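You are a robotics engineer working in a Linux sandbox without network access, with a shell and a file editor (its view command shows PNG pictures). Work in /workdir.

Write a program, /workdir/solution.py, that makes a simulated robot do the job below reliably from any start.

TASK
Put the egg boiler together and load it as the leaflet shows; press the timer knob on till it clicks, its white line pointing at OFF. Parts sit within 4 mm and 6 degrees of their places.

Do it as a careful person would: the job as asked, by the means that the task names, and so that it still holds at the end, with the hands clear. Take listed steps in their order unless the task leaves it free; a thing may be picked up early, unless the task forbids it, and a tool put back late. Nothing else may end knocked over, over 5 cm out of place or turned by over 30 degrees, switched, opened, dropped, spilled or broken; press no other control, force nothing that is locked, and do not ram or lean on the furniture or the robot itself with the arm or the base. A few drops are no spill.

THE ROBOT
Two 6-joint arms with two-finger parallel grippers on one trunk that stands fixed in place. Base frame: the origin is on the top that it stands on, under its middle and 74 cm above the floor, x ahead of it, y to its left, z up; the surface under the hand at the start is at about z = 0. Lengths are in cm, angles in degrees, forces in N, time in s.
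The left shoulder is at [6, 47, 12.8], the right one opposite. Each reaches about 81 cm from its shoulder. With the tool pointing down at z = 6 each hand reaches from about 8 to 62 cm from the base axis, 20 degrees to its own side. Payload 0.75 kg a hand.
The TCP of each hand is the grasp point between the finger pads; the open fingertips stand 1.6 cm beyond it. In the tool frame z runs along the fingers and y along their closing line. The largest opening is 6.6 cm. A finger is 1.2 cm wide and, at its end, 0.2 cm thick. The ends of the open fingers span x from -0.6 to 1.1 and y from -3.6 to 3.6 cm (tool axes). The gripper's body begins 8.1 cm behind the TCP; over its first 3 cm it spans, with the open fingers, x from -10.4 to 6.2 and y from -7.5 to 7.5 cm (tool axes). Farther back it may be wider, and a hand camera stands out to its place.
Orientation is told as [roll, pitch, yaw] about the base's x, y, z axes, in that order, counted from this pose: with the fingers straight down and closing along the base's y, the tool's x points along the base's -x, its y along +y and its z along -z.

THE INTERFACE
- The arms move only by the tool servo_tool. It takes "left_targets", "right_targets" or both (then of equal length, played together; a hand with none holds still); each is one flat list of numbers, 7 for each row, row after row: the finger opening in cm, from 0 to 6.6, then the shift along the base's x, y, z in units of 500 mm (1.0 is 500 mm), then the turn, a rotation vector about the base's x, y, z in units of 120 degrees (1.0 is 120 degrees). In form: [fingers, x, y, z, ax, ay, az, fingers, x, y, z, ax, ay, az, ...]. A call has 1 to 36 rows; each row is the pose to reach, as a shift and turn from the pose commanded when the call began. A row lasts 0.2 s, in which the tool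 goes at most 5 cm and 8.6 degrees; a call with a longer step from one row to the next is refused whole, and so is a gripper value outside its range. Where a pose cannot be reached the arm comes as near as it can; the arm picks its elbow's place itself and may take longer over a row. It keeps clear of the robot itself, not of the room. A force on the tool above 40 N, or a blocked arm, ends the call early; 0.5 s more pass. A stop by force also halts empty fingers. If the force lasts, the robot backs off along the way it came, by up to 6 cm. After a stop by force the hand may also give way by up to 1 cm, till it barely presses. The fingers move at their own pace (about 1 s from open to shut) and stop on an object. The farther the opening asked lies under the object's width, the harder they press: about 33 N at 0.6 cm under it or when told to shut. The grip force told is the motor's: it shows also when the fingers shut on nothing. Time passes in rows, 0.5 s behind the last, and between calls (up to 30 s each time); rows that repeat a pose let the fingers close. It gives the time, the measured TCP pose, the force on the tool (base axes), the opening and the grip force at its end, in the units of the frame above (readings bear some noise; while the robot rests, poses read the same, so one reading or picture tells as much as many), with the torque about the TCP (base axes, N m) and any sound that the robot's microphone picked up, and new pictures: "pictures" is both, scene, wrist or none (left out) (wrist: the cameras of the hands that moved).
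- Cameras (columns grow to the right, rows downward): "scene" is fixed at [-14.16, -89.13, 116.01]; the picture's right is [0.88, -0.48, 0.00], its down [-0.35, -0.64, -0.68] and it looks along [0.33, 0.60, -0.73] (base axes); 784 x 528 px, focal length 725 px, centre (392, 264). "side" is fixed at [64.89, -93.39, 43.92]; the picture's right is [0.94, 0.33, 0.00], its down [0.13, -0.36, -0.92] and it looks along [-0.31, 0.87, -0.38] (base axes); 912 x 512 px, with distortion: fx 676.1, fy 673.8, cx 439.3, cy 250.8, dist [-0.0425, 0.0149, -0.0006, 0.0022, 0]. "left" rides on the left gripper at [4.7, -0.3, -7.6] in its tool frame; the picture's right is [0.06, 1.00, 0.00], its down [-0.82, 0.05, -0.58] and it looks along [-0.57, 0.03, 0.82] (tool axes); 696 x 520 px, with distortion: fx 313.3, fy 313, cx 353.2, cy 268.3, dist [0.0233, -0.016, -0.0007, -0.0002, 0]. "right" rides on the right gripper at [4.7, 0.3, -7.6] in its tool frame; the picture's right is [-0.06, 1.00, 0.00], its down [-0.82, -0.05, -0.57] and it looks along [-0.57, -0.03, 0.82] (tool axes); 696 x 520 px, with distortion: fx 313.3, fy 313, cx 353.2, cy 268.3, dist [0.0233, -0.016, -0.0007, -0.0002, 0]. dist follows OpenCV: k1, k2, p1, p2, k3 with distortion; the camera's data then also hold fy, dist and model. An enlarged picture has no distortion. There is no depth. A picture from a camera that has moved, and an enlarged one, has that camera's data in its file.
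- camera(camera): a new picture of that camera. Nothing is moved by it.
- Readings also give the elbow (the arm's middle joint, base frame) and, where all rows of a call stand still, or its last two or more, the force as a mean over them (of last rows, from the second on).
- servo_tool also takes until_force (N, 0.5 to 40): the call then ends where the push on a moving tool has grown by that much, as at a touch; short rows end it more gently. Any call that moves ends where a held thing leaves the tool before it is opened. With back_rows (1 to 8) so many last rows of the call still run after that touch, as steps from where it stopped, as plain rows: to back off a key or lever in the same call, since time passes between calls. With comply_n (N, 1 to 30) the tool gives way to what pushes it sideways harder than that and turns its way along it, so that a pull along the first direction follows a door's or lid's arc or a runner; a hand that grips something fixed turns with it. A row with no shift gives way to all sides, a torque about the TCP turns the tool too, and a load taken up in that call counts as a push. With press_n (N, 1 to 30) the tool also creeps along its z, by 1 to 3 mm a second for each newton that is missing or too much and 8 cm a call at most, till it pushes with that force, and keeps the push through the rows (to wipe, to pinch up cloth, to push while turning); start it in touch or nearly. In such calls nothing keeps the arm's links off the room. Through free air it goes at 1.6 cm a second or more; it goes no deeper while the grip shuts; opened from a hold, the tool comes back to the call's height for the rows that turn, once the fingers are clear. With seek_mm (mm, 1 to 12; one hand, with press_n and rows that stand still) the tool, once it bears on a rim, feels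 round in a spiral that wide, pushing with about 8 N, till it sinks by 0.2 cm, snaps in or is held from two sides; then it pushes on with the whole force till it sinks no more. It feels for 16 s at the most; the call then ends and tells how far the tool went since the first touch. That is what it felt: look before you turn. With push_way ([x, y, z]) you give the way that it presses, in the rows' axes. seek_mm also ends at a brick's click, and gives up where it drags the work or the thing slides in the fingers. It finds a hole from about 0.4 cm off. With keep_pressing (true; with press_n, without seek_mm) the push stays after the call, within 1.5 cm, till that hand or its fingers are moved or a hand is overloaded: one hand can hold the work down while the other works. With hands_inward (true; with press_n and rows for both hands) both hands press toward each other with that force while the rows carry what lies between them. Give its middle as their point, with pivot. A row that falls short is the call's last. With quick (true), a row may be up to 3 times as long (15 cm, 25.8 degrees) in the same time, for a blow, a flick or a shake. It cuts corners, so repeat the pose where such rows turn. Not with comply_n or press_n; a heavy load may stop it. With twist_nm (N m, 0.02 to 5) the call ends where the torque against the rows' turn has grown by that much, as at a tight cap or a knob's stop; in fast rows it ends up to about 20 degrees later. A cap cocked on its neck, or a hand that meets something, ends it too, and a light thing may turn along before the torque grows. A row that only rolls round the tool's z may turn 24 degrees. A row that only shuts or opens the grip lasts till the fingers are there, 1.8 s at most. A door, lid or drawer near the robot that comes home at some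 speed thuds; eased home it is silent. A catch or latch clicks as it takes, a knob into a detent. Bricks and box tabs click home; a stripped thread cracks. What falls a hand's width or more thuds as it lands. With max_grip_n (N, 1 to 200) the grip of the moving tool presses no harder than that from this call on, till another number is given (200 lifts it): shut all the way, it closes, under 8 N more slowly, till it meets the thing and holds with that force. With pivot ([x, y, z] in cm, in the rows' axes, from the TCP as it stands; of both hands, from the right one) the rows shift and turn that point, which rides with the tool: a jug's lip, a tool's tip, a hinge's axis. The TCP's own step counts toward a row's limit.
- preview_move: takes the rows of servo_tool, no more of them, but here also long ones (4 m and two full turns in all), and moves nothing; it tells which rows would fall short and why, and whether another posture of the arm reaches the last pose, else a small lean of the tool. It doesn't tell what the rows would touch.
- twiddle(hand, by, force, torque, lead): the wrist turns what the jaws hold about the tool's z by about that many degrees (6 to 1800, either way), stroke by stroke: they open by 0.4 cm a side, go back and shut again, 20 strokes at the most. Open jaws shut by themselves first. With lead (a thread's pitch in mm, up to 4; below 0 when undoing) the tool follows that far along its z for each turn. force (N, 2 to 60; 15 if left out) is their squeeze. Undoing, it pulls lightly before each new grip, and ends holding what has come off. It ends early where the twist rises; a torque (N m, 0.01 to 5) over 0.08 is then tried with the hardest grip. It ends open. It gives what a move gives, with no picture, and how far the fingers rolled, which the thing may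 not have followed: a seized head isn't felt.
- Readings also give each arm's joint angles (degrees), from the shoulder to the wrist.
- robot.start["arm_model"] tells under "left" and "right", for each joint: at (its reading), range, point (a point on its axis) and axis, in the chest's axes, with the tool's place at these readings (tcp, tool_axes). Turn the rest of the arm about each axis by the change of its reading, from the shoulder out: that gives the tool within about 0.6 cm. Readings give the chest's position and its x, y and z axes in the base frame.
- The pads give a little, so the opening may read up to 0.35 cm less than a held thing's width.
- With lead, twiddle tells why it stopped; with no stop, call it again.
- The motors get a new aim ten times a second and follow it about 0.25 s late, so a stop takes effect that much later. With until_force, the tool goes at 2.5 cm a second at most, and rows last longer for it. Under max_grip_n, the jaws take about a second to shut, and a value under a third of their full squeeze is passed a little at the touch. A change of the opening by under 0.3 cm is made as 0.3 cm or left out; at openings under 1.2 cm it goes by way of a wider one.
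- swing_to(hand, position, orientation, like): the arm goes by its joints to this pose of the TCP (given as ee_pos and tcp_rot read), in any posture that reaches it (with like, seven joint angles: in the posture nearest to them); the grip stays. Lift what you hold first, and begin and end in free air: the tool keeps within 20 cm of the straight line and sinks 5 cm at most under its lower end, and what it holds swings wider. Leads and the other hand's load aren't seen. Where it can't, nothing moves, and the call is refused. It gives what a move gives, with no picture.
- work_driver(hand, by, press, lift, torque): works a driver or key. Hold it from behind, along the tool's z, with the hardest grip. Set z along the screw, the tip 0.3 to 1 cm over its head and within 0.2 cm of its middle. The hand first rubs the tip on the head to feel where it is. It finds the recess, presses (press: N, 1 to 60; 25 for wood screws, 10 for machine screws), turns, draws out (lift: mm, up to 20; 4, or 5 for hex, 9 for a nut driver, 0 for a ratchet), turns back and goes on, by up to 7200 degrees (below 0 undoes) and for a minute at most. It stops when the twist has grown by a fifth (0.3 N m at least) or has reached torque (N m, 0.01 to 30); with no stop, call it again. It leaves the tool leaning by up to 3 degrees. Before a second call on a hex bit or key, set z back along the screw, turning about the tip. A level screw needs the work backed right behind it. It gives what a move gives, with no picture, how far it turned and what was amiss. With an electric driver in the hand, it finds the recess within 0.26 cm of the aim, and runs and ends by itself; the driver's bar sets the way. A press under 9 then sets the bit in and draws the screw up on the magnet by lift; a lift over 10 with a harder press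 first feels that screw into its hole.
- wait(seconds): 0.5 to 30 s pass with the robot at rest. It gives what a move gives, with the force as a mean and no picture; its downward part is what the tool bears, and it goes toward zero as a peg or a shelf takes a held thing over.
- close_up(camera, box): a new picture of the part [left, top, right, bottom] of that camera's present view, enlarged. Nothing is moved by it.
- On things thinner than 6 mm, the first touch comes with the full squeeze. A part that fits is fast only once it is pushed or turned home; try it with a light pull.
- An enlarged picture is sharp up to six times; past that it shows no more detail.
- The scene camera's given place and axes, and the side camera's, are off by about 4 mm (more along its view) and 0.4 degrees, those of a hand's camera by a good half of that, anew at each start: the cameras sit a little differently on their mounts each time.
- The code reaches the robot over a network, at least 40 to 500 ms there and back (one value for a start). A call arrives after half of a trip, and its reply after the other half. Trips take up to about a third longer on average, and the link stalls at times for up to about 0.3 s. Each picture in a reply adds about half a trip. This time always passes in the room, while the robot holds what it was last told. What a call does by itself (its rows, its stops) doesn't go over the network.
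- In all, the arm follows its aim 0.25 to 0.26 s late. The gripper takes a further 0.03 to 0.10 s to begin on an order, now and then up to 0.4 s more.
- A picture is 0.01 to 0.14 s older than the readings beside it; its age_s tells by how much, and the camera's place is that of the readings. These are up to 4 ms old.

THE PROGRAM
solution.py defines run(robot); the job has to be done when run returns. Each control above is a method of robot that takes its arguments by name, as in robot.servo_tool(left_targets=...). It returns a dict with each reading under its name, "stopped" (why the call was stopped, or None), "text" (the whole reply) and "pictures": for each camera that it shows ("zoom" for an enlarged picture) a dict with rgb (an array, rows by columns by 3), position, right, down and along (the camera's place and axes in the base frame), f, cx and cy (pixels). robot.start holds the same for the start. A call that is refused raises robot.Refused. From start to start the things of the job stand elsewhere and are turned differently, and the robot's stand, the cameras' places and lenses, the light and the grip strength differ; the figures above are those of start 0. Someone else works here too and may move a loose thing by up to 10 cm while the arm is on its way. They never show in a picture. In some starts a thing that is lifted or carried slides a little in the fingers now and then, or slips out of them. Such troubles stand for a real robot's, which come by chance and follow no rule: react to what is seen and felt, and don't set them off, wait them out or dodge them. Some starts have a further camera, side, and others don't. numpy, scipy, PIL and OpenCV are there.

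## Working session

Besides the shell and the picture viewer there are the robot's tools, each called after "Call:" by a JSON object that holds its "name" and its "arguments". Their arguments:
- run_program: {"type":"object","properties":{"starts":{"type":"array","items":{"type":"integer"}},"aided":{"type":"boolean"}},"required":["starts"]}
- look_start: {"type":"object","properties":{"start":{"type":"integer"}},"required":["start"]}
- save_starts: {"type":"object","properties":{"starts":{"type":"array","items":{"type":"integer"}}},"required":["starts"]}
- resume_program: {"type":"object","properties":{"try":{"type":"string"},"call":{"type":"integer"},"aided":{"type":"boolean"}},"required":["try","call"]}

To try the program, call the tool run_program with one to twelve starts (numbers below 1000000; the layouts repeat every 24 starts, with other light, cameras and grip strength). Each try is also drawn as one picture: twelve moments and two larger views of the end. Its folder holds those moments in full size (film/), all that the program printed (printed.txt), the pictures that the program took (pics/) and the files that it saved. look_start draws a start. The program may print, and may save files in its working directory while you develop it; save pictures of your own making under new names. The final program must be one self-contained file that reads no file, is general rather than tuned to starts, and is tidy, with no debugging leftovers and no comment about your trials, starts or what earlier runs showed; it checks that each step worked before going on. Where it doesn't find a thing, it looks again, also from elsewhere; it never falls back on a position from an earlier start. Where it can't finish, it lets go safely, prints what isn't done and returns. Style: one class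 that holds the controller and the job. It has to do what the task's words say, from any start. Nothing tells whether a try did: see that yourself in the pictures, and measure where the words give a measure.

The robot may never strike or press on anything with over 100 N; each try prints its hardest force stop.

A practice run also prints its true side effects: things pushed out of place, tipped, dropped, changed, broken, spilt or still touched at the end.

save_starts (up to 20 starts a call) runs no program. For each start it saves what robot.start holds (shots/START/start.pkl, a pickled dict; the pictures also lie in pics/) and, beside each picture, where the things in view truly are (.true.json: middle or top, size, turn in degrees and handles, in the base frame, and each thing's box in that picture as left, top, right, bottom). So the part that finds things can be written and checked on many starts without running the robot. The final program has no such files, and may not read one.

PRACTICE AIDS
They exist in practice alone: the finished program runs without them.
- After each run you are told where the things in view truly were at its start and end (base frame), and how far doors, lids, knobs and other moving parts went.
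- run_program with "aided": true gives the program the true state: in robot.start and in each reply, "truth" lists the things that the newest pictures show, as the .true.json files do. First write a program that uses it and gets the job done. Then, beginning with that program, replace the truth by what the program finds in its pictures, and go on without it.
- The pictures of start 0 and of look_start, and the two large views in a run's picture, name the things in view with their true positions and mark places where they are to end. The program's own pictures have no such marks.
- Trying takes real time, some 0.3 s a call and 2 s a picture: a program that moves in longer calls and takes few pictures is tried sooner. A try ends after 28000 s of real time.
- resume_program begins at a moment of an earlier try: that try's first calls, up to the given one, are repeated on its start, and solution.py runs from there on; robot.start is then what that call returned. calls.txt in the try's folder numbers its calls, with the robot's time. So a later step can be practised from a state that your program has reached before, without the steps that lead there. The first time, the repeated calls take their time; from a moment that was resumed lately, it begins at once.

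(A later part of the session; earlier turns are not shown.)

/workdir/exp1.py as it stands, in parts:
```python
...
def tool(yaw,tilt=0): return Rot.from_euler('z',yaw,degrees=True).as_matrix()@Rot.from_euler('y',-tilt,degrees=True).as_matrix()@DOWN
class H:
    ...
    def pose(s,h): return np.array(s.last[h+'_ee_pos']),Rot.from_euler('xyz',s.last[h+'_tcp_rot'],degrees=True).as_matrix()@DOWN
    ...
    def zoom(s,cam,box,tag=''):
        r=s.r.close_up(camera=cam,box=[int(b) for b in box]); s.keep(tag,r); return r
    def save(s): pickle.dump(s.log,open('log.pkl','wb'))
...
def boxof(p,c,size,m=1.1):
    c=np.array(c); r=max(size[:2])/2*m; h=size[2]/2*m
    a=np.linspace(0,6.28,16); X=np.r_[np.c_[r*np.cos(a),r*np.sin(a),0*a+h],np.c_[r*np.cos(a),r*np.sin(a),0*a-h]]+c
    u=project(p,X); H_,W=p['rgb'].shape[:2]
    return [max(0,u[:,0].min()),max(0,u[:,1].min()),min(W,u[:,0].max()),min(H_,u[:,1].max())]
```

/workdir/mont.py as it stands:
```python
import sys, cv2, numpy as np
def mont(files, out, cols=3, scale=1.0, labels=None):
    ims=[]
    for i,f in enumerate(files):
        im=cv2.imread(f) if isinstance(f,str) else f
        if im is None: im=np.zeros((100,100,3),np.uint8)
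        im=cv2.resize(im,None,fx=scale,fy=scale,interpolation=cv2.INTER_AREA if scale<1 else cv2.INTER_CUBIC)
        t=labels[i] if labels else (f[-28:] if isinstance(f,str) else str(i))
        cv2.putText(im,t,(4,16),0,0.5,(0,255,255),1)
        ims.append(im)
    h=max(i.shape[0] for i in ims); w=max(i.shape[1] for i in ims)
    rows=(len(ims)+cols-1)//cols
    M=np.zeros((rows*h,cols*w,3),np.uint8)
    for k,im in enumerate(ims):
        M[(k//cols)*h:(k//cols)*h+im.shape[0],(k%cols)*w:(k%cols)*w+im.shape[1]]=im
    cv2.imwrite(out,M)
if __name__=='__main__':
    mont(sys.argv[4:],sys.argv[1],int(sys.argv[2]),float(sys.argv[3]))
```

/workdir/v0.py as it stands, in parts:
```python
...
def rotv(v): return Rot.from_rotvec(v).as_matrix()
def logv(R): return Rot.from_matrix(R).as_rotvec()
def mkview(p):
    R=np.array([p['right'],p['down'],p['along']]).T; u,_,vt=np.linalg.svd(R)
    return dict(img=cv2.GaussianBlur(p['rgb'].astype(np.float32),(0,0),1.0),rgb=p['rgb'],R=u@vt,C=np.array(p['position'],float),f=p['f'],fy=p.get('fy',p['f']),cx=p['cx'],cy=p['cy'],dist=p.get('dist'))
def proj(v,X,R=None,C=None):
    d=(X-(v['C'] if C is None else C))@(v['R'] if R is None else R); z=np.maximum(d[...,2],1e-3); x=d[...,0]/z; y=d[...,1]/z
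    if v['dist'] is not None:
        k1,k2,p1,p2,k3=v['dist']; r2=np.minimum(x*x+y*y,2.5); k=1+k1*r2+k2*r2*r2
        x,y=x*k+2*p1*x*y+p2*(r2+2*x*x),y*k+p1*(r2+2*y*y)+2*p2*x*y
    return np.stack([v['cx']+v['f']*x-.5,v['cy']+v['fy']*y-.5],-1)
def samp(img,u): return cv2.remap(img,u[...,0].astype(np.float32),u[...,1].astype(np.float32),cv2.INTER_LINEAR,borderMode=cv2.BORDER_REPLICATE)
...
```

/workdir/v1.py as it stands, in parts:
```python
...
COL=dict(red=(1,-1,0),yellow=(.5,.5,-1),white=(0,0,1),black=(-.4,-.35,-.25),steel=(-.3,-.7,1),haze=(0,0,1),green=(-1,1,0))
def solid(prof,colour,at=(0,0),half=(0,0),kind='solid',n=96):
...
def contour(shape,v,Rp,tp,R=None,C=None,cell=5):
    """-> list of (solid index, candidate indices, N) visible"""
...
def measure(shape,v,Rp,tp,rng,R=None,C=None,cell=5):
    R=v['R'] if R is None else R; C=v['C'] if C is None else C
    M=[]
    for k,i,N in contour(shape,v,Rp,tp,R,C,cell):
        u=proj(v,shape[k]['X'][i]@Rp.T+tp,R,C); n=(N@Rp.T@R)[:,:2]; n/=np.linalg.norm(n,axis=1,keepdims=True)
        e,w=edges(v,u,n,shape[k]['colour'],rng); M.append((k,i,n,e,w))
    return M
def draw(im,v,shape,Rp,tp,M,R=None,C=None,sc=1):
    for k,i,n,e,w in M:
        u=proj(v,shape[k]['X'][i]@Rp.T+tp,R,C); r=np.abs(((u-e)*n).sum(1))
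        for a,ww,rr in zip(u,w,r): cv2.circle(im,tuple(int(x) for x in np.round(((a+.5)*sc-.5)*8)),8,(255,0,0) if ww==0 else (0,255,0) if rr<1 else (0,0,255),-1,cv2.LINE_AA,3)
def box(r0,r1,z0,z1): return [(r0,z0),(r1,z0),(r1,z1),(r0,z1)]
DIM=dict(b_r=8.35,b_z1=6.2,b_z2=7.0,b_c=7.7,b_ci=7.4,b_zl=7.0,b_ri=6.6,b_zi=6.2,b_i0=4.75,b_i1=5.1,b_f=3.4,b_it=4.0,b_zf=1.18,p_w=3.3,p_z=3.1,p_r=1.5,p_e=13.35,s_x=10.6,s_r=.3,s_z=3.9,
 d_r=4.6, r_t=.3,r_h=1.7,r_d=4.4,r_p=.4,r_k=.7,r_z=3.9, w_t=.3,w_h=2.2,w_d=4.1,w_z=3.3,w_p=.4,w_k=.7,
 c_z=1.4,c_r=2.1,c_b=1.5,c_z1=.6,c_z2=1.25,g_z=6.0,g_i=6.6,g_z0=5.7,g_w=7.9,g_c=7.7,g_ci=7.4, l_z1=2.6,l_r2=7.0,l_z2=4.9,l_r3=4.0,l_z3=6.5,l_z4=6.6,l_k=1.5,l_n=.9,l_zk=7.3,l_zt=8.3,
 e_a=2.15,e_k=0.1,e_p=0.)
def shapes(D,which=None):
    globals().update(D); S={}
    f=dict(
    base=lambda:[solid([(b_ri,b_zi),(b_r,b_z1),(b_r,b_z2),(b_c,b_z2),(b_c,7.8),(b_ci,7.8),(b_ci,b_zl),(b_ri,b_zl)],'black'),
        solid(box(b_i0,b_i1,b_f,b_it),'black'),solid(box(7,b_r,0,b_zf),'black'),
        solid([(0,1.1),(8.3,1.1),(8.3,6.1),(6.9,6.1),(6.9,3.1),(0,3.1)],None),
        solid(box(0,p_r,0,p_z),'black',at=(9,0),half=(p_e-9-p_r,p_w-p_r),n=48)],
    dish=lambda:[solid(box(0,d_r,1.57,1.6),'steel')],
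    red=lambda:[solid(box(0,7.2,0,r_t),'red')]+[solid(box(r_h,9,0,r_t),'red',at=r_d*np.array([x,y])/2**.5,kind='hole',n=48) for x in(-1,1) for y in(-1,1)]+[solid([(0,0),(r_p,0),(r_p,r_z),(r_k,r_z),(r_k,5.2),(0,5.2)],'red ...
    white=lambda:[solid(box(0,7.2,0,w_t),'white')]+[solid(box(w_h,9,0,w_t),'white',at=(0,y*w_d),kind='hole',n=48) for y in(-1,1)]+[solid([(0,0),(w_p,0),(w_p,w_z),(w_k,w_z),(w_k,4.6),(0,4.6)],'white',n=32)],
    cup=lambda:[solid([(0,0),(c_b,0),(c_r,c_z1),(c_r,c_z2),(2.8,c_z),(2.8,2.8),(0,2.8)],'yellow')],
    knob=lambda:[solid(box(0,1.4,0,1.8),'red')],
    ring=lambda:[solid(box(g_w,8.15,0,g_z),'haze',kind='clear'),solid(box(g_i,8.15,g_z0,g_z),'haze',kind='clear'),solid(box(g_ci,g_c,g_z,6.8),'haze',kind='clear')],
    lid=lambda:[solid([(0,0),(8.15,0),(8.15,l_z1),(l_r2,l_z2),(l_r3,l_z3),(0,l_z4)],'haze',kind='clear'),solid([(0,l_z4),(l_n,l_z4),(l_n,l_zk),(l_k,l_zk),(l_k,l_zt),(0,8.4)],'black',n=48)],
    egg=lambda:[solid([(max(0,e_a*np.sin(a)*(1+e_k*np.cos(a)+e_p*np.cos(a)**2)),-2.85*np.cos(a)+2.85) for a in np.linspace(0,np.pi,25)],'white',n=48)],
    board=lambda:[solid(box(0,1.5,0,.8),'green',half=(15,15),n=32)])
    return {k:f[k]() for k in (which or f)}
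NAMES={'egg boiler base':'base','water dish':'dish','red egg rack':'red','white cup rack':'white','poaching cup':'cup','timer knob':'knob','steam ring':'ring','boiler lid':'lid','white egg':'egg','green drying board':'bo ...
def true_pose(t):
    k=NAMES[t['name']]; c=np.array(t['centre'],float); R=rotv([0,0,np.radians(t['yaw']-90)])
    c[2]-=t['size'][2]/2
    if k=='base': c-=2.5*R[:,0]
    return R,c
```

View /workdir/view/a.png

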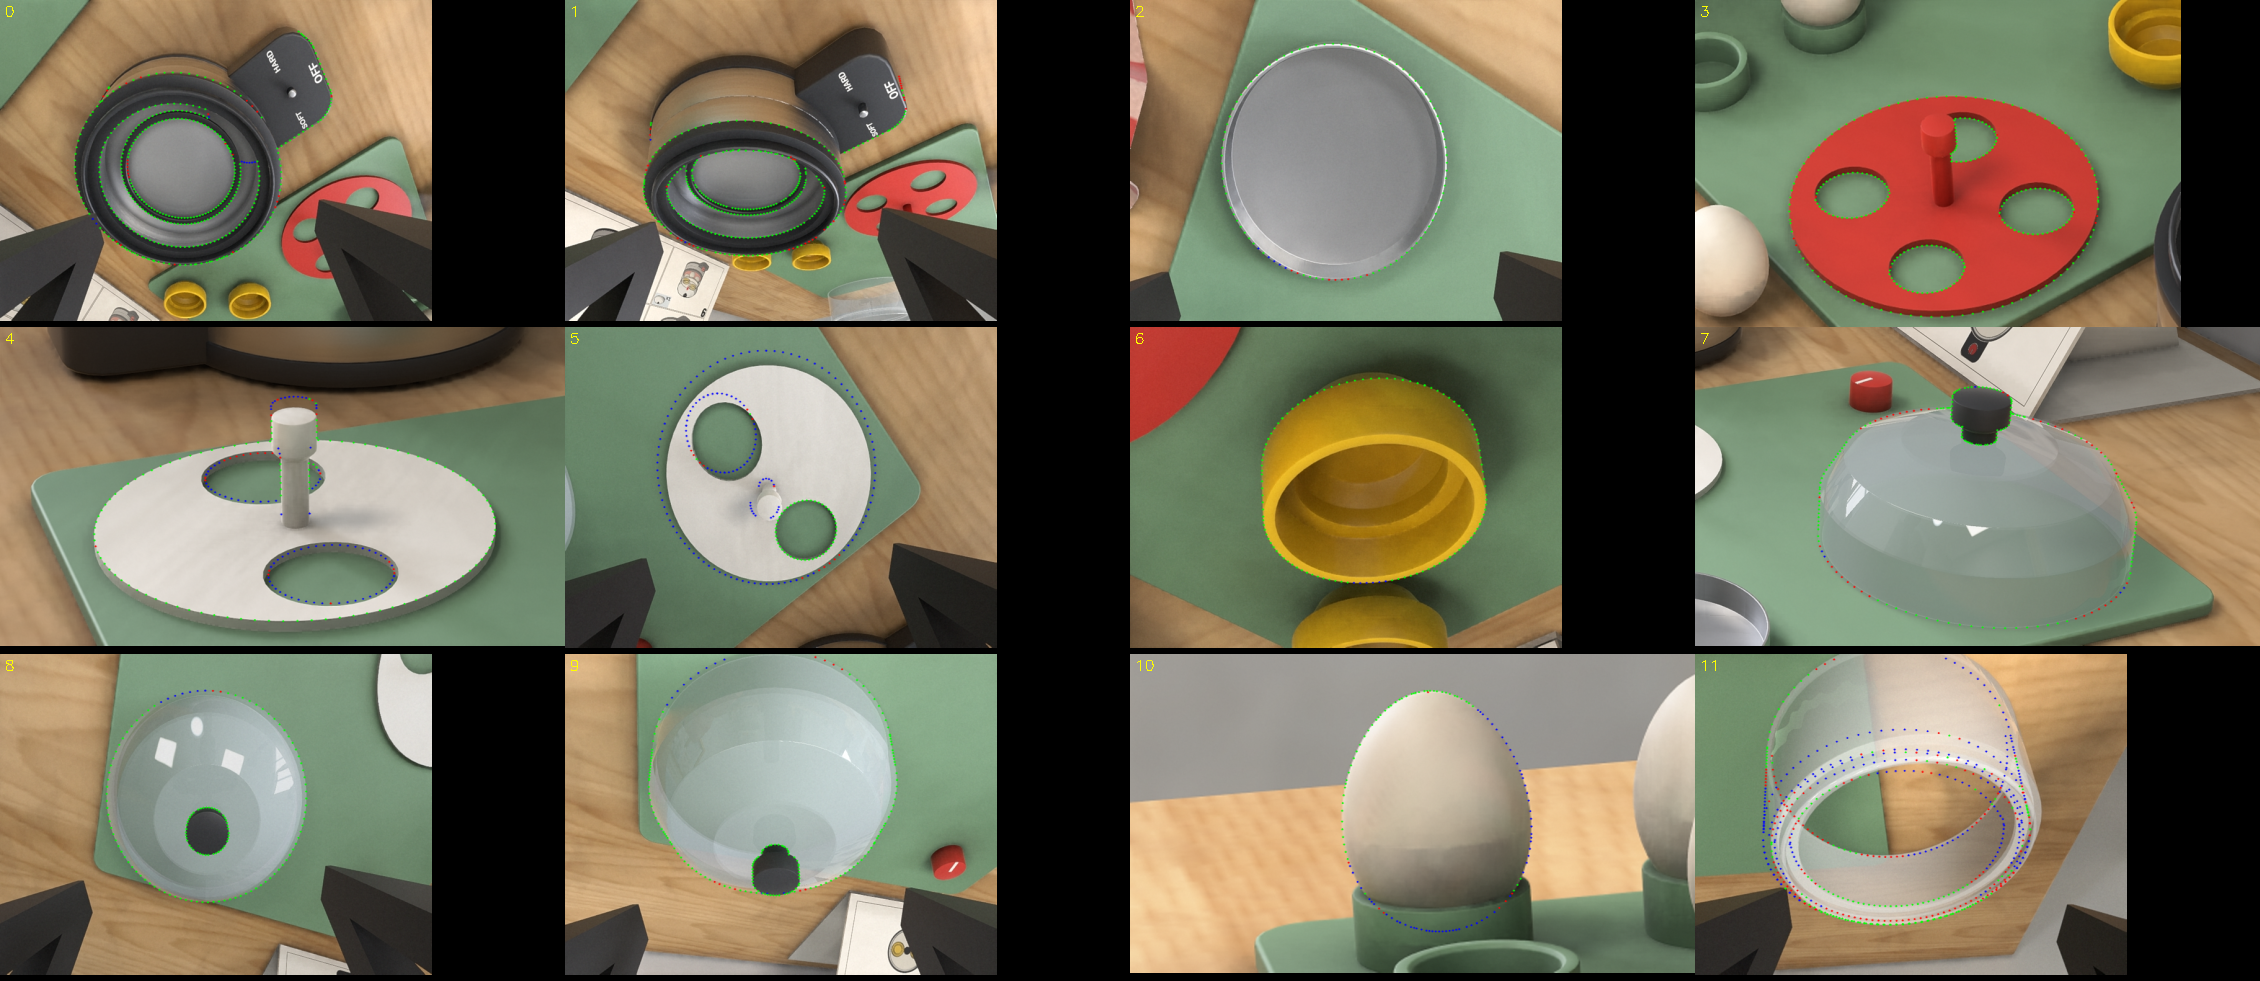

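```bash
cd /workdir; python3 - <<'E'
s=open('v1.py').read()
import re
a=s.index('DIM=dict('); b=s.index('def shapes')
s=s[:a]+"""DIM=dict(b_r=8.35,b_z1=6.22,b_z2=7.0,b_c=7.65,b_ci=7.45,b_zl=7.0,b_ri=6.67,b_zi=6.2,b_i0=4.78,b_i1=5.25,b_f=4.0,b_it=4.37,b_zf=1.3,p_w=3.45,p_z=3.1,p_r=1.8,p_e=13.45,s_x=10.6,s_r=.3,s_z=3.9,
 d_r=4.6, r_t=.4,r_h=1.74,r_d=4.38,r_p=.5,r_k=.8,r_z=3.9, w_t=.4,w_h=2.19,w_d=4.13,w_z=3.3,w_p=.5,w_k=.8,
 c_z=1.3,c_r=2.1,c_b=1.5,c_z1=.6,c_z2=1.25,g_z=6.0,g_i=6.7,g_z0=5.7,g_w=7.9,g_c=7.65,g_ci=7.45, l_z1=2.6,l_r2=7.0,l_z2=4.6,l_r3=3.8,l_z3=6.1,l_z4=6.12,l_k=1.5,l_n=.9,l_zk=7.15,l_zt=8.32,
 e_a=2.15,e_k=0.116,e_p=0.)
"""+s[b:]
s=s.replace("white=lambda:[solid(box(0,7.2,0,w_t),'white')]+[solid(box(w_h,9,0,w_t)","white=lambda:[solid(box(0,7.2,w_t-.04,w_t),'white')]+[solid(box(w_h,9,w_t-.04,w_t)")
s=s.replace("solid([(0,0),(w_p,0),(w_p,w_z)","solid([(0,.4),(w_p,.4),(w_p,w_z)")
s=s.replace("(6.9,3.1),(0,3.1)]","(6.9,3.9),(0,3.9)]").replace("board=lambda:[solid(box(0,1.5,0,.8)","board=lambda:[solid(box(0,1.5,0.1,.7)")
s=s.replace("    c[2]-=t['size'][2]/2\n","    c[2]-=t['size'][2]/2\n    if k=='board': c[2]=0\n")
open('v1.py','w').write(s)
E
cat > m4.py <<'E'
from v1 import *
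import sys
from mont import mont
S=shapes(DIM)
DOWN=np.diag([-1.,1,-1])
def truecam(v,truth,tcp,show=False):
    P=[(S[NAMES[t['name']]],*true_pose(t)) for t in truth if t['name'] in NAMES and not t['tilt'] and NAMES[t['name']] not in('ring','lid')]
    dark=cv2.erode((v['img'].max(2)<60).astype(np.uint8),np.ones((9,9)))
    def cam(x): dR=rotv(x[:3]); return dR@v['R'],tcp+dR@(v['C']-tcp)+x[3:]
    X=[];N=[];W=[]
    for sh,Rp,tp in P:
        for a,i,n in contour(sh,v,Rp,tp,cell=10): X.append(sh[a]['X'][i]@Rp.T+tp); N.append(n@Rp.T); W.append(np.tile(COL[sh[a]['colour']],(len(i),1)))
    X,N,W=map(np.concatenate,(X,N,W)); n=(N@v['R'])[:,:2]; n/=np.linalg.norm(n,axis=1,keepdims=True); Lg=np.log(cv2.GaussianBlur(v['img'],(0,0),2)+12)
    g=np.radians(np.stack(np.meshgrid(*[np.arange(-9,9.1,1.5)]*3),-1).reshape(-1,3))
    u=np.array([proj(v,X,*cam(np.r_[w,0,0,0])) for w in g])
    s=np.clip(((samp(Lg,u-5*n)-samp(Lg,u+5*n))*W).sum(2),0,.25).mean(1); x=np.r_[g[s.argmax()],0,0,0]
    for rng in (14,10,6,4,2,2):
        M=[measure(sh,v,Rp,tp,rng,*cam(x),cell=6) for sh,Rp,tp in P]
        A=[np.concatenate(z) for z in zip(*[(sh[a]['X'][i]@Rp.T+tp,n,e,w) for (sh,Rp,tp),m in zip(P,M) for a,i,n,e,w in m])]
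        def res(x):
            r=((proj(v,A[0],*cam(x))-A[2])*A[1]).sum(1); s=max(rng/4,.7); return np.r_[A[3]*np.sign(r)*np.sqrt(np.log1p((r/s)**2)),x[3:]/2]
        x=least_squares(res,x,max_nfev=12,x_scale='jac').x
    r=((proj(v,A[0],*cam(x))-A[2])*A[1]).sum(1); good=((np.abs(r)<1)&(A[3]>0.3))
    im=None
    if show:
        im=v['rgb'][...,::-1].copy()
        for (sh,Rp,tp),m in zip(P,M): draw(im,v,sh,Rp,tp,m,*cam(x))
    return x,good.sum(),good.mean(),im
if __name__=='__main__':
    out=[]
    for run in sys.argv[1:]:
        L=pickle.load(open(f'runs/{run}/log.pkl','rb')); ims=[]
        for d in L:
            for h in('left','right'):
                if h in d['pictures'] and h+'_ee_pos' in d:
                    v=mkview(d['pictures'][h]); tcp=np.array(d[h+'_ee_pos']); Rt=Rot.from_euler('xyz',d[h+'_tcp_rot'],degrees=True).as_matrix()@DOWN
                    x,n,q,im=truecam(v,d['truth'],tcp,True); ims.append(im)
                    print(h[0],np.round(d[h+'_joint angles']).astype(int)[[0,1,3,4,5,6]],'rot',np.round(np.degrees(x[:3]),1),'tool',np.round(np.degrees(x[:3])@Rt,1),'dp',np.round(x[3:],2),n,round(q,2))
                    out.append((run,h,d[h+'_joint angles'],tcp,Rt,x,n,q,d[h+'_force'],L[0]['arm_model']))
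        mont(ims[::4],'view/a.png',3,.8)
    pickle.dump(out,open('err.pkl','wb'))
E
time python3 m4.py 005_start14 004_start0
```

```text
l [10 -5 90  0 96 10] rot [ 5.1 -3.  -2.7] tool [-5.2 -3.   2.6] dp [0.45 0.02 0.01] 188 0.71
r [ 0 -4 99  0 86  0] rot [0.8 0.  1.1] tool [-0.8  0.  -1.1] dp [0.34 0.04 0.1 ] 78 0.6
r [ 20 -27 130   0  76 -10] rot [ 0.7 -0.1  1. ] tool [-0.6 -0.4 -1. ] dp [0.06 0.39 0.14] 291 0.43
r [-13 -65 155  22  67 -47] rot [-0.4 -0.8  0.8] tool [ 0.2 -0.5 -1.1] dp [0.01 0.29 0.36] 245 0.38
r [16  5 77  0 98 -4] rot [ 0.5 -0.4  1.1] tool [-0.3 -0.5 -1.1] dp [-0.04  0.36  0.2 ] 166 0.52
r [ 11 -38 135   7  48 -12] rot [-0.1 -0.5  0.7] tool [-0.2 -0.5 -0.7] dp [0.   0.23 0.37] 178 0.66
r [49 -4 99  0 85 -1] rot [1.2 0.2 1. ] tool [-0.9 -0.7 -1. ] dp [-0.12  0.41  0.09] 421 0.47
r [ 49 -35 139   1  46  -2] rot [ 0.7 -0.3  0.8] tool [-0.6 -0.7 -0.6] dp [-0.09  0.47  0.25] 290 0.41
r [ 35  33  61   0  87 -16] rot [ 0.8 -0.3  1. ] tool [-0.3 -0.9 -1. ] dp [-0.17  0.41  0.13] 180 0.4
r [ 28   7 109  19  38 -35] rot [ 0.1 -0.9  0.3] tool [ 0.4 -0.7 -0.6] dp [-0.13  0.38  0.31] 124 0.32
r [59 23 55  0 92  4] rot [0.8 0.1 0.8] tool [-0.7 -0.6 -0.7] dp [-0.42  0.33  0.48] 534 0.65
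r [ 61  -8 112  -5  42   9] rot [ 0.8 -0.4  0.6] tool [-0.4 -0.9 -0.4] dp [-0.33  0.41  0.35] 410 0.6
l [ 1  0 85  0 95  1] rot [ 4.9 -3.  -2.5] tool [-4.9 -3.   2.5] dp [ 0.04  0.39 -0.17] 66 0.52
l [  3 -42 140  -2  47   4] rot [ 5.2 -1.9 -3.3] tool [-2.4 -1.9  5.7] dp [0.43 0.22 0.61] 96 0.62
l [50 -4 98  0 86  0] rot [ 2.  -5.2 -3.5] tool [-5.3 -1.9  3.5] dp [ 0.46 -0.73 -0.22] 587 0.65
l [ 49 -35 138   1  47  -2] rot [ 2.4 -5.5 -4.1] tool [-2.9 -1.7  6.4] dp [ 0.26 -0.92  0.38] 433 0.59
l [35 19 81  0 80 -6] rot [ 3.2 -4.7 -4. ] tool [-5.5 -1.4  3.9] dp [ 0.24 -0.65 -0.12] 260 0.55
l [ 31 -12 130  12  29 -18] rot [ 3.8 -4.6 -4.8] tool [-2.1 -1.   7.3] dp [-0.21 -1.1   0.24] 285 0.49
l [57 18 64  0 89  2] rot [ 1.4 -5.6 -2.3] tool [-4.9 -2.1  3.2] dp [-0.06 -1.03  0.09] 392 0.66
l [ 58 -12 116  -3  42   5] rot [ 1.8 -6.1 -3.8] tool [-2.8 -2.1  6.5] dp [-0.59 -1.39  0.42] 379 0.65
l [ 50  10  84 -17  60  35] rot [ 3.  -4.9 -3.8] tool [-2.1 -3.5  5.5] dp [ 0.19 -1.41  0.76] 204 0.87
l [ 25 -15  96   0 100  24] rot [-0.7  0.3  2.1] tool [ 0.8  0.3 -2.1] dp [-0.06  0.    0.08] 393 0.79
r [ 56  46  17   0 118  56] rot [1.9 1.  4.3] tool [-1.8  0.9 -4.3] dp [-0.33 -0.15  0.49] 517 0.65
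l [ 49 -13 106   0  87   9] rot [-0.5  0.5  2.2] tool [ 0.7  0.1 -2.2] dp [-0.11  0.09  0.06] 606 0.69
l [ 49 -13 106   0  87  49] rot [-0.6  0.4  2.1] tool [ 0.6  0.4 -2.1] dp [-0.17  0.07  0.04] 497 0.68
l [ 50 -13 106  -1  88  89] rot [-0.5  0.1  2.1] tool [ 0.3  0.4 -2.1] dp [-0.2   0.05 -0.02] 389 0.75
l [ 49 -13 106   1  88 -41] rot [-0.3  0.5  2.1] tool [ 0.5 -0.4 -2.1] dp [-0.14  0.1   0.04] 558 0.75
l [ 49 -12 105   1  88 -81] rot [-0.2  0.5  2.1] tool [ 0.2 -0.5 -2.1] dp [-0.09  0.05  0.02] 416 0.57
l [ 48   0  94   3 106   7] rot [-0.1  0.1  2.1] tool [ 0.8 -0.  -1.9] dp [-0.1   0.1   0.09] 574 0.67
l [ 52 -25 118  -4  68  12] rot [-1.  1.  2.] tool [ 0.6  0.2 -2.3] dp [-0.08  0.12  0.02] 498 0.62
l [55 13 76  0 92  6] rot [-0.5  0.3  2.1] tool [ 0.6 -0.2 -2.1] dp [-0.18  0.19  0.05] 540 0.62
l [ 55  24  59   1 112   6] rot [-0.2 -0.1  2. ] tool [ 0.6 -0.3 -1.9] dp [-0.16  0.17  0.07] 634 0.66
l [55 14 75  0 92 56] rot [-0.6  0.1  2. ] tool [ 0.6  0.2 -2. ] dp [-0.19  0.15  0.05] 603 0.7
l [ 55  14  75   1  93 -45] rot [-0.2  0.3  2.1] tool [ 0.3 -0.4 -2.1] dp [-0.15  0.15  0.05] 528 0.68
l [55 24 68 -1 80  5] rot [-0.5  0.6  2.3] tool [ 0.5 -0.  -2.4] dp [-0.14  0.2   0.17] 500 0.61
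l [38 16 72  0 93  8] rot [-0.8  0.1  2. ] tool [ 0.7 -0.3 -2. ] dp [-0.2   0.15  0.09] 375 0.59
l [19  1 91  0 88 10] rot [-0.7  0.1  2.1] tool [ 0.8 -0.  -2.1] dp [-0.11  0.01  0.12] 248 0.73
l [ 36 -30 119   0  91   6] rot [-0.5  0.6  2.2] tool [ 0.8  0.2 -2.2] dp [-0.14 -0.05  0.16] 428 0.57
l [ 35 -17  96   2 120   6] rot [-0.1  0.1  2. ] tool [ 0.8  0.1 -1.9] dp [-0.09  0.04  0.11] 444 0.66
r [ 48 -14 105   1  89   8] rot [2.4 1.3 3.3] tool [-2.7 -0.5 -3.3] dp [-0.31  0.17  0.31] 481 0.59
r [ 49 -14 105   0  88  49] rot [2.3 1.3 3.4] tool [-2.4  1.4 -3.3] dp [-0.42  0.09  0.25] 392 0.53
r [ 50 -14 105  -1  88  90] rot [2.  1.4 3.3] tool [-0.7  2.4 -3.2] dp [-0.55  0.17  0.18] 307 0.67
r [ 48 -13 104   1  90 -42] rot [2.7 1.1 3.2] tool [-1.1 -2.6 -3.3] dp [-0.46  0.31  0.13] 396 0.57
r [ 48 -12 104   1  91 -81] rot [2.8 1.2 3.1] tool [ 0.8 -2.7 -3.2] dp [-0.55  0.4   0.07] 321 0.47
r [ 47  -1  94   4 107   7] rot [3.7 2.  3. ] tool [-2.8 -0.7 -4.2] dp [-0.3   0.12  0.22] 538 0.66
r [ 51 -26 117  -3  69  11] rot [1.5 0.3 3. ] tool [-2.2 -0.7 -2.3] dp [-0.43  0.05  0.12] 340 0.49
r [55 12 75  1 93  5] rot [2.1 1.6 3.3] tool [-2.6 -0.5 -3.3] dp [-0.26  0.07  0.51] 497 0.64
r [ 55  24  58   2 113   5] rot [3.1 2.  3.5] tool [-2.5 -1.1 -4.3] dp [-0.32 -0.05  0.25] 526 0.59
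r [55 13 74  0 93 55] rot [2.3 1.2 3.3] tool [-2.3  1.2 -3.3] dp [-0.48 -0.17  0.31] 470 0.59
r [ 55  13  74   2  95 -45] rot [2.4 1.6 3.4] tool [-1.1 -2.5 -3.5] dp [-0.23  0.13  0.39] 495 0.61
r [55 23 67  0 80  5] rot [1.6 1.1 3.1] tool [-2.4 -0.5 -2.8] dp [-0.14 -0.07  0.56] 484 0.58
r [38 16 71  1 94  8] rot [2.5 1.1 3.4] tool [-2.7 -0.3 -3.4] dp [-0.11 -0.06  0.57] 350 0.55
r [19  0 90  1 90  9] rot [ 2.7 -0.3  3.2] tool [-2.6 -0.8 -3.3] dp [-0.31  0.09  0.36] 180 0.63
r [ 35 -31 118   1  92   5] rot [2.8 0.8 3.4] tool [-2.8 -0.6 -3.4] dp [-0.27  0.27  0.25] 438 0.55
r [ 34 -16  94   3 122   5] rot [4.2 1.1 3.6] tool [-2.7 -1.  -4.9] dp [-0.32  0.07 -0.01] 408 0.56
real	0m29.256s
user	0m29.212s
sys	0m0.848s
```

```bash
cd /workdir; cat > m5.py <<'E'
from v0 import *
np.set_printoptions(suppress=True,precision=2,linewidth=160)
E=pickle.load(open('err.pkl','rb'))
J6=[0,1,3,4,5,6]
def fk(m,q):
    R=np.eye(3); t=np.zeros(3); ax=[];pt=[]
    for j in J6:
        a=np.array(m['axis'][j]); a/=np.linalg.norm(a); p=np.array(m['point'][j])+[0,0,12.8]
        ax.append(R@a); pt.append(R@p+t); Q=rotv(a*np.radians(q[j]-m['at'][j])); t=t+R@(p-Q@p); R=R@Q
    return R@(np.array(m['tcp'])+[0,0,12.8])+t,R@np.array(m['tool_axes']).T,np.array(ax),np.array(pt)
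for run,h in sorted({(e[0],e[1]) for e in E}):
    rows=[e for e in E if e[:2]==(run,h)]
    for model in ('off','off+sag','off+sag+mount+base'):
        A=[];b=[]
        for _,_,q,tcp,Rt,x,n,qq,F,am in rows:
            p,R,ax,pt=fk(am[h],q)
            Jw=ax.T; Jv=np.cross(ax,p-pt).T; J=np.r_[Jw*57.3/0.25,Jv/0.1]
            cols=[J]
            if 'sag' in model:
                com=p-R[:,2]*12; tau=np.cross(com-pt,[0,0,-1]); tau=(tau*ax).sum(1)/30; cols.append((J*tau)[:,1:5])
            if 'mount' in model:
                cols.append(np.r_[np.c_[R*57.3/.25,0*R],np.c_[0*R,R/.1/0.02]]*0.2)
                cols.append(np.r_[np.zeros((3,3)),np.eye(3)/.1/0.02]*.2)
            A.append(np.concatenate(cols,1)); b.append(np.r_[np.degrees(x[:3])/.25,x[3:]/.1])
        A=np.concatenate(A); b=np.concatenate(b); k=A.shape[1]
        s=np.linalg.lstsq(np.r_[A,np.eye(k)/0.05],np.r_[b,np.zeros(k)],rcond=None)[0]; r=(b-A@s).reshape(-1,6)
        print(run,h,model,'rms rot',r[:,:3].std(0)*.25,'pos',r[:,3:].std(0)*.1,'|',np.degrees(s[:10]),s[13:]*10)
    print('fk-read',np.abs([fk(e[9][h],e[2])[0]-e[3] for e in rows]).max(0))
E
python3 m5.py
```

```text
004_start0 left off rms rot [0.13 0.17 0.07] pos [0.07 0.03 0.06] | [-0.28 -0.35  0.26  0.62  0.    1.84] []
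004_start0 left off+sag rms rot [0.12 0.17 0.07] pos [0.07 0.03 0.07] | [-0.28 -0.32  0.17  0.62  0.01  1.84 -0.02  0.09  0.08  0.29] []
004_start0 left off+sag+mount+base rms rot [0.08 0.11 0.06] pos [0.03 0.05 0.04] | [-0.12  0.51 -0.41  0.49 -0.06  1.91 -0.29  0.21 -0.45  0.43] [ 0.05  0.01  0.04 -0.12  0.22  0.11]
fk-read [0.03 0.06 0.05]
004_start0 right off rms rot [0.17 0.2  0.07] pos [0.13 0.11 0.1 ] | [-0.86 -0.95  0.55  2.48 -0.55 -4.14] []
004_start0 right off+sag rms rot [0.15 0.2  0.08] pos [0.13 0.11 0.09] | [-0.86 -1.04  1.45  2.48 -0.53 -4.14  0.07 -0.9   0.44  2.08] []
004_start0 right off+sag+mount+base rms rot [0.16 0.2  0.07] pos [0.08 0.06 0.09] | [-0.7  -0.44  0.16  2.56 -0.27 -3.82 -0.11 -0.25 -0.16  1.52] [-0.05 -0.17  0.04 -0.16 -0.16 -0.07]
fk-read [0.05 0.04 0.04]
005_start14 left off rms rot [0.39 0.4  0.26] pos [0.25 0.25 0.1 ] | [ 2.96  0.11 -0.14 -5.47 -1.82 -0.05] []
005_start14 left off+sag rms rot [0.38 0.45 0.26] pos [0.24 0.25 0.08] | [ 2.97 -0.15  0.8  -5.45 -1.85 -0.04  0.2  -0.86 -3.72  0.42] []
005_start14 left off+sag+mount+base rms rot [0.3  0.28 0.1 ] pos [0.13 0.09 0.07] | [ 1.67  0.33 -1.11 -5.03 -1.86 -1.35 -0.04  0.42 -0.27  2.38] [-0.16 -0.19  0.54 -0.82 -0.23  0.26]
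fk-read [0.03 0.05 0.05]
005_start14 right off rms rot [0.25 0.26 0.15] pos [0.09 0.12 0.09] | [ 0.32 -0.12 -0.26  0.5  -0.21 -0.7 ] []
005_start14 right off+sag rms rot [0.22 0.23 0.15] pos [0.1  0.12 0.08] | [ 0.31  0.07  0.99  0.52 -0.23 -0.7  -0.15 -1.2   1.6   0.07] []
005_start14 right off+sag+mount+base rms rot [0.2  0.17 0.14] pos [0.08 0.07 0.08] | [-0.1   0.27 -0.67  0.56 -0.08 -1.05 -0.26  0.06  0.1  -1.35] [-0.26  0.24 -0.1  -0.29 -0.18 -0.32]
fk-read [0.04 0.03 0.06]
```

```bash
cd /workdir
cat >> exp1.py <<'E'
J6=[0,1,3,4,5,6]
def fk(m,q):
    R=np.eye(3); t=np.zeros(3); ax=[];pt=[]
    for k,j in enumerate(J6):
        a=np.array(m['axis'][j]); a/=np.linalg.norm(a); p=np.array(m['point'][j])+[0,0,12.8]
        ax.append(R@a); pt.append(R@p+t); Q=rotv(a*np.radians(q[k]-m['at'][j])); t=t+R@(p-Q@p); R=R@Q
    u,_,vt=np.linalg.svd(np.array(m['tool_axes']).T)
    return R@(np.array(m['tcp'])+[0,0,12.8])+t,R@u@vt,np.array(ax),np.array(pt)
def ik(m,p,R,q):
    q=np.array(q,float)
    for _ in range(8):
        a,B,ax,pt=fk(m,q); J=np.r_[np.cross(ax,a-pt).T,ax.T*20]; e=np.r_[p-a,20*logv(R@B.T)]
        q+=np.degrees(np.linalg.solve(J.T@J+1e-4*np.eye(6),J.T@e))
    return q
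E
cat > solution.py <<'E'
import sys; sys.path.insert(0,'/workdir')
from exp1 import *
np.set_printoptions(suppress=True,precision=2,linewidth=160)
import io,contextlib
def run(robot):
    s=H(robot); am=robot.start['arm_model']
    def go(*a,**k):
        with contextlib.redirect_stdout(io.StringIO()): return s.go(*a,**k)
    go('right',[25,-30,25],tool(30,0)); go('left',[25,30,25],tool(-30,0))
    for h,sg in (('left',1),('right',-1)):
        m=am[h]
        def rq(): return ik(m,*s.pose(h),np.array(s.last[h+'_joint angles'])[J6])
        for p,R in (([25,25*sg,22],tool(-45*sg,0)),([39,1*sg,16],tool(-55*sg,25))):
            go(h,p,R); q0=ik(m,*s.cmd[h],rq()); print(h,q0)
            for d in (2,0,-2,0,2,1.6,1.2,0.8,0.4,0):
                a,B,_,_=fk(m,q0+d*np.array([1,-1,1,1,1,1])*[.5,.5,1,1,1,1]); r=go(h,a,B,hold=2,pics='wrist' if d in(0,2) and p[0]==39 else None)
                ax,pt=fk(m,rq())[2:]; tau=(np.cross(ax,s.pose(h)[0]-pt)/100)@r[h+'_mean force']+ax@r[h+'_moment']
                print('  ',d,'q-cmd',rq()-ik(m,a,B,q0),'tau',tau)
        go(h,[25,30*sg,25],tool(-30*sg,0))
    for h in ('left','right'):
        for g in (6.6,4,2,0):
            r=go(h,s.cmd[h][0],g=g,hold=6,pics='wrist',tag='open'); print(g,r[h+'_gripper_width'],r[h+'_finger_force'])
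            if g in (6.6,2): s.zoom(h,[220,130,490,330],'tips')
    if 'side' in robot.start['pictures']:
        P=robot.start['pictures']['side']
        for yaw,tilt in ((22,0),(112,20),(-68,-20)):
            r=go('right',[40,-40,22],tool(yaw,tilt),g=4); s.zoom('side',boxof(P,s.pose('right')[0]+[0,0,8],[24,24,22]),'body'); s.zoom('side',boxof(P,s.pose('right')[0]+[0,0,2],[8,8,9]),'fing')
    s.save()
E
```

```text
(no output)
```

Call:
{"name": "run_program", "arguments": {"starts": [0]}}

```text
start 0: the program ran to its end; ended at 99 s after 69 calls; force stops 0; side effects: none; picture: runs/006_start0/film.png
truly, at the start (base frame, cm): egg boiler base middle [37.0, 0.0, 3.9], turned -90.0 degrees; water dish middle [26.2, -39.7, 1.6], turned 11.0 degrees; red egg rack middle [29.3, 19.5, 3.4], turned -90.0 degrees; white egg middle [19.3, 47.0, 2.1], turned -174.0 degrees; white egg middle [31.9, 40.4, 4.3], turned -90.0 degrees; white egg middle [17.3, 30.6, 2.2], turned 89.0 degrees; white egg middle [31.9, 33.6, 4.3], turned -90.0 degrees; steam ring middle [50.9, 42.9, 4.0], turned -137.0 degrees; white cup rack middle [27.4, -19.5, 3.1], turned -90.0 degrees; poaching cup middle [43.5, 21.0, 2.2], turned -90.0 degrees; poaching cup middle [45.2, 13.2, 2.2], turned 102.0 degrees; boiler lid middle [50.6, -36.0, 5.0], turned 55.0 degrees; timer knob middle [40.7, -12.2, 1.7], turned -37.0 degrees; green drying board middle [37.5, 28.0, 1.2], turned -90.0 degrees; green drying board middle [35.7, -27.7, 0.4], turned -90.0 degrees; egg boiler leaflet middle [66.6, -1.6, 13.3], turned -90.0 degrees
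truly, at the end (base frame, cm): egg boiler base middle [37.0, 0.0, 3.9], turned -90.0 degrees; water dish middle [26.2, -39.7, 1.6], turned 11.0 degrees; red egg rack middle [29.3, 19.5, 3.4], turned -90.0 degrees; white egg middle [19.3, 47.0, 2.1], turned -174.0 degrees; white egg middle [31.9, 40.4, 4.3], turned -90.0 degrees; white egg middle [17.3, 30.6, 2.2], turned 89.0 degrees; white egg middle [31.9, 33.6, 4.3], turned -90.0 degrees; steam ring middle [50.9, 42.9, 4.0], turned -137.0 degrees; white cup rack middle [27.4, -19.5, 3.1], turned -90.0 degrees; poaching cup middle [43.5, 21.0, 2.2], turned -90.0 degrees; poaching cup middle [45.2, 13.2, 2.2], turned 102.0 degrees; boiler lid middle [50.6, -36.0, 5.0], turned 55.0 degrees; timer knob middle [40.7, -12.2, 1.7], turned -37.0 degrees; green drying board middle [35.7, -27.7, 0.4], turned -90.0 degrees; green drying board middle [37.5, 28.0, 1.2], turned -90.0 degrees; red napkin middle [30.8, -57.2, 2.1], its own corners [[31.3, -55.2, 0.1], [40.4, -59.6, 0.2], [37.1, -49.0, 0.1], [20.7, -53.4, 0.1]], 33% lying open
   2 q-cmd [-0.36  1.18  0.72  0.31 -0.56 -0.69] tau [-0.4  -0.03 -3.63 -0.25 -2.88 -0.16]
   1.6 q-cmd [-0.17  0.96  1.12  0.64 -0.23 -0.36] tau [-0.16  1.1  -0.1   0.05 -0.43  0.06]
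   1.2 q-cmd [ 0.05  0.76  1.32  0.74 -0.6  -0.48] tau [0.31 1.52 1.15 0.17 0.41 0.1 ]
   0.8 q-cmd [ 0.09  0.54  1.37  0.52 -0.32 -0.19] tau [0.54 1.74 2.46 0.31 1.35 0.17]
   0.4 q-cmd [-0.03  0.35  1.28  0.88 -0.43 -0.18] tau [0.29 1.36 2.76 0.21 1.73 0.12]
   0 q-cmd [-0.04  0.15  1.09  0.83 -0.23 -0.47] tau [0.22 0.78 2.29 0.24 1.62 0.19]
right [ 49.19 -12.89 105.57   0.    87.37   4.14]
   2 q-cmd [-0.98 -0.08 -1.27  0.77  1.22 -1.06] tau [-0.27 -0.3  -2.86 -0.31 -1.76 -0.14]
   0 q-cmd [-0.59 -0.76 -0.2   1.34  1.57 -0.72] tau [0.23 0.65 2.96 0.26 1.6  0.09]
   -2 q-cmd [-0.57 -0.63 -0.27  1.24  1.42 -0.83] tau [0.25 0.88 3.12 0.32 1.65 0.07]
   0 q-cmd [-1.03  0.09 -1.41  0.79  1.17 -1.35] tau [-0.09 -0.3  -2.84 -0.22 -1.78 -0.16]
   2 q-cmd [-1.27  0.06 -1.33  1.06  1.23 -1.35] tau [-0.37 -0.27 -2.76 -0.3  -1.7  -0.08]
   1.6 q-cmd [-1.04 -0.11 -0.92  1.35  1.38 -0.82] tau [-0.09  0.21 -1.39  0.06 -0.89 -0.02]
   1.2 q-cmd [-0.9  -0.38 -0.49  1.12  1.59 -0.6 ] tau [-0.06  0.75  2.39  0.02  1.12  0.1 ]
   0.8 q-cmd [-0.77 -0.55 -0.43  1.34  1.63 -0.78] tau [0.33 0.78 2.89 0.28 1.45 0.06]
   0.4 q-cmd [-0.5  -0.56 -0.32  1.19  1.46 -0.32] tau [0.28 0.82 3.21 0.33 1.66 0.08]
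   0 q-cmd [-0.45 -0.7  -0.15  1.13  1.29 -0.57] tau [0.28 0.85 2.83 0.29 1.39 0.08]
right [54.23 25.62 70.45  0.37 58.98 -0.94]
   2 q-cmd [-0.72  0.48 -0.46  1.4   0.85 -1.67] tau [-0.24 -0.7  -2.78 -0.19 -2.02 -0.15]
   0 q-cmd [-0.43 -0.44  0.68  1.8   0.91 -1.29] tau [0.37 1.22 3.88 0.24 2.7  0.14]
   -2 q-cmd [-0.51 -0.32  0.39  2.26  1.4  -1.54] tau [0.21 1.43 4.36 0.21 3.03 0.16]
   0 q-cmd [-0.73  0.59  0.02  1.75  0.34 -1.84] tau [-0.38 -0.76 -3.73 -0.22 -2.76 -0.13]
   2 q-cmd [-0.7   0.67  0.15  1.56  0.35 -1.57] tau [-0.56 -0.44 -4.19 -0.21 -3.22 -0.11]
   1.6 q-cmd [-0.53  0.51  0.44  1.9   0.83 -1.26] tau [-0.16  0.77 -1.11  0.05 -1.15  0.04]
   1.2 q-cmd [-0.28  0.34  0.78  1.68  0.66 -0.74] tau [ 0.03  1.35  0.61  0.11 -0.01  0.1 ]
   0.8 q-cmd [-0.27  0.05  0.76  1.88  0.8  -1.08] tau [0.33 2.18 3.36 0.17 1.75 0.14]
   0.4 q-cmd [-0.33 -0.1   0.82  1.92  0.82 -0.94] tau [0.52 1.93 3.59 0.31 2.18 0.19]
   0 q-cmd [-0.33 -0.3   0.5   1.79  1.04 -1.29] tau [ 0.34  1.13  3.55  0.11  2.47 -0.02]
6.6 6.59 0.0
4 3.99 0.1
2 1.99 0.0
0 0.0 25.5
6.6 6.59 0.1
4 3.99 0.1
2 1.99 0.0
0 0.0 26.1
```

```bash
cd /workdir; r=$(ls -d runs/* | tail -1); cat $r/printed.txt; python3 mont.py view/a.png 3 0.7 $(ls $r/pics/*zoom.png | sed -n '5p;7p;9p;6p;8p;10p' )  $(ls $r/pics/*zoom.png | sed -n '1,2p') $(ls $r/pics/*left.png | tail -1)
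```

```text
left [ 49.17 -12.9  105.58   0.    87.36   4.12]
   2 q-cmd [-0.45  0.22 -0.02  0.1  -0.19 -0.69] tau [-0.37 -0.04 -2.28 -0.39 -1.52 -0.12]
   0 q-cmd [-0.03 -0.44  0.6   0.43  0.21 -0.15] tau [ 0.27  0.45  2.48  0.19  1.43 -0.08]
   -2 q-cmd [-0.09 -0.49  0.72  0.51  0.12 -0.17] tau [0.25 0.63 2.63 0.37 1.47 0.14]
   0 q-cmd [-0.39  0.36 -0.04  0.12 -0.02 -0.59] tau [-0.18 -0.1  -2.35 -0.25 -1.42 -0.1 ]
   2 q-cmd [-0.42  0.37 -0.3   0.02  0.14 -0.65] tau [-0.2  -0.2  -2.51 -0.27 -1.62 -0.12]
   1.6 q-cmd [-0.2   0.2   0.07  0.4   0.35 -0.23] tau [ 0.06  0.17 -0.9   0.17 -0.58  0.02]
   1.2 q-cmd [-0.08 -0.01  0.44  0.64  0.21  0.08] tau [0.36 0.62 0.89 0.41 0.27 0.11]
   0.8 q-cmd [ 0.05 -0.27  0.6   0.35  0.18  0.02] tau [0.27 0.66 1.9  0.27 0.89 0.01]
   0.4 q-cmd [-0.09 -0.39  0.68  0.59  0.13  0.07] tau [0.21 0.72 2.22 0.27 1.04 0.1 ]
   0 q-cmd [ 0.06 -0.53  0.77  0.43  0.14  0.04] tau [0.13 0.55 2.56 0.28 1.39 0.14]
left [54.22 25.63 70.44  0.38 58.98 -0.95]
   2 q-cmd [-0.17  0.69  0.68  0.22 -0.63 -0.47] tau [-0.19 -0.53 -2.15 -0.16 -1.56 -0.15]
   0 q-cmd [-0.   -0.16  1.27  0.64 -0.1  -0.25] tau [0.27 0.89 3.38 0.25 2.41 0.16]
   -2 q-cmd [-0.12 -0.25  1.45  0.84 -0.21 -0.5 ] tau [0.1  0.94 3.42 0.11 2.42 0.03]
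   0 q-cmd [-0.54  0.77  1.11  0.58 -1.06 -0.99] tau [-0.39 -0.38 -2.77 -0.29 -2.09 -0.16]
   2 q-cmd [-0.36  1.18  0.72  0.31 -0.56 -0.69] tau [-0.4  -0.03 -3.63 -0.25 -2.88 -0.16]
   1.6 q-cmd [-0.17  0.96  1.12  0.64 -0.23 -0.36] tau [-0.16  1.1  -0.1   0.05 -0.43  0.06]
   1.2 q-cmd [ 0.05  0.76  1.32  0.74 -0.6  -0.48] tau [0.31 1.52 1.15 0.17 0.41 0.1 ]
   0.8 q-cmd [ 0.09  0.54  1.37  0.52 -0.32 -0.19] tau [0.54 1.74 2.46 0.31 1.35 0.17]
   0.4 q-cmd [-0.03  0.35  1.28  0.88 -0.43 -0.18] tau [0.29 1.36 2.76 0.21 1.73 0.12]
   0 q-cmd [-0.04  0.15  1.09  0.83 -0.23 -0.47] tau [0.22 0.78 2.29 0.24 1.62 0.19]
right [ 49.19 -12.89 105.57   0.    87.37   4.14]
   2 q-cmd [-0.98 -0.08 -1.27  0.77  1.22 -1.06] tau [-0.27 -0.3  -2.86 -0.31 -1.76 -0.14]
   0 q-cmd [-0.59 -0.76 -0.2   1.34  1.57 -0.72] tau [0.23 0.65 2.96 0.26 1.6  0.09]
   -2 q-cmd [-0.57 -0.63 -0.27  1.24  1.42 -0.83] tau [0.25 0.88 3.12 0.32 1.65 0.07]
   0 q-cmd [-1.03  0.09 -1.41  0.79  1.17 -1.35] tau [-0.09 -0.3  -2.84 -0.22 -1.78 -0.16]
   2 q-cmd [-1.27  0.06 -1.33  1.06  1.23 -1.35] tau [-0.37 -0.27 -2.76 -0.3  -1.7  -0.08]
   1.6 q-cmd [-1.04 -0.11 -0.92  1.35  1.38 -0.82] tau [-0.09  0.21 -1.39  0.06 -0.89 -0.02]
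   1.2 q-cmd [-0.9  -0.38 -0.49  1.12  1.59 -0.6 ] tau [-0.06  0.75  2.39  0.02  1.12  0.1 ]
   0.8 q-cmd [-0.77 -0.55 -0.43  1.34  1.63 -0.78] tau [0.33 0.78 2.89 0.28 1.45 0.06]
   0.4 q-cmd [-0.5  -0.56 -0.32  1.19  1.46 -0.32] tau [0.28 0.82 3.21 0.33 1.66 0.08]
   0 q-cmd [-0.45 -0.7  -0.15  1.13  1.29 -0.57] tau [0.28 0.85 2.83 0.29 1.39 0.08]
right [54.23 25.62 70.45  0.37 58.98 -0.94]
   2 q-cmd [-0.72  0.48 -0.46  1.4   0.85 -1.67] tau [-0.24 -0.7  -2.78 -0.19 -2.02 -0.15]
   0 q-cmd [-0.43 -0.44  0.68  1.8   0.91 -1.29] tau [0.37 1.22 3.88 0.24 2.7  0.14]
   -2 q-cmd [-0.51 -0.32  0.39  2.26  1.4  -1.54] tau [0.21 1.43 4.36 0.21 3.03 0.16]
   0 q-cmd [-0.73  0.59  0.02  1.75  0.34 -1.84] tau [-0.38 -0.76 -3.73 -0.22 -2.76 -0.13]
   2 q-cmd [-0.7   0.67  0.15  1.56  0.35 -1.57] tau [-0.56 -0.44 -4.19 -0.21 -3.22 -0.11]
   1.6 q-cmd [-0.53  0.51  0.44  1.9   0.83 -1.26] tau [-0.16  0.77 -1.11  0.05 -1.15  0.04]
   1.2 q-cmd [-0.28  0.34  0.78  1.68  0.66 -0.74] tau [ 0.03  1.35  0.61  0.11 -0.01  0.1 ]
   0.8 q-cmd [-0.27  0.05  0.76  1.88  0.8  -1.08] tau [0.33 2.18 3.36 0.17 1.75 0.14]
   0.4 q-cmd [-0.33 -0.1   0.82  1.92  0.82 -0.94] tau [0.52 1.93 3.59 0.31 2.18 0.19]
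   0 q-cmd [-0.33 -0.3   0.5   1.79  1.04 -1.29] tau [ 0.34  1.13  3.55  0.11  2.47 -0.02]
6.6 6.59 0.0
4 3.99 0.1
2 1.99 0.0
0 0.0 25.5
6.6 6.59 0.1
4 3.99 0.1
2 1.99 0.0
0 0.0 26.1
```

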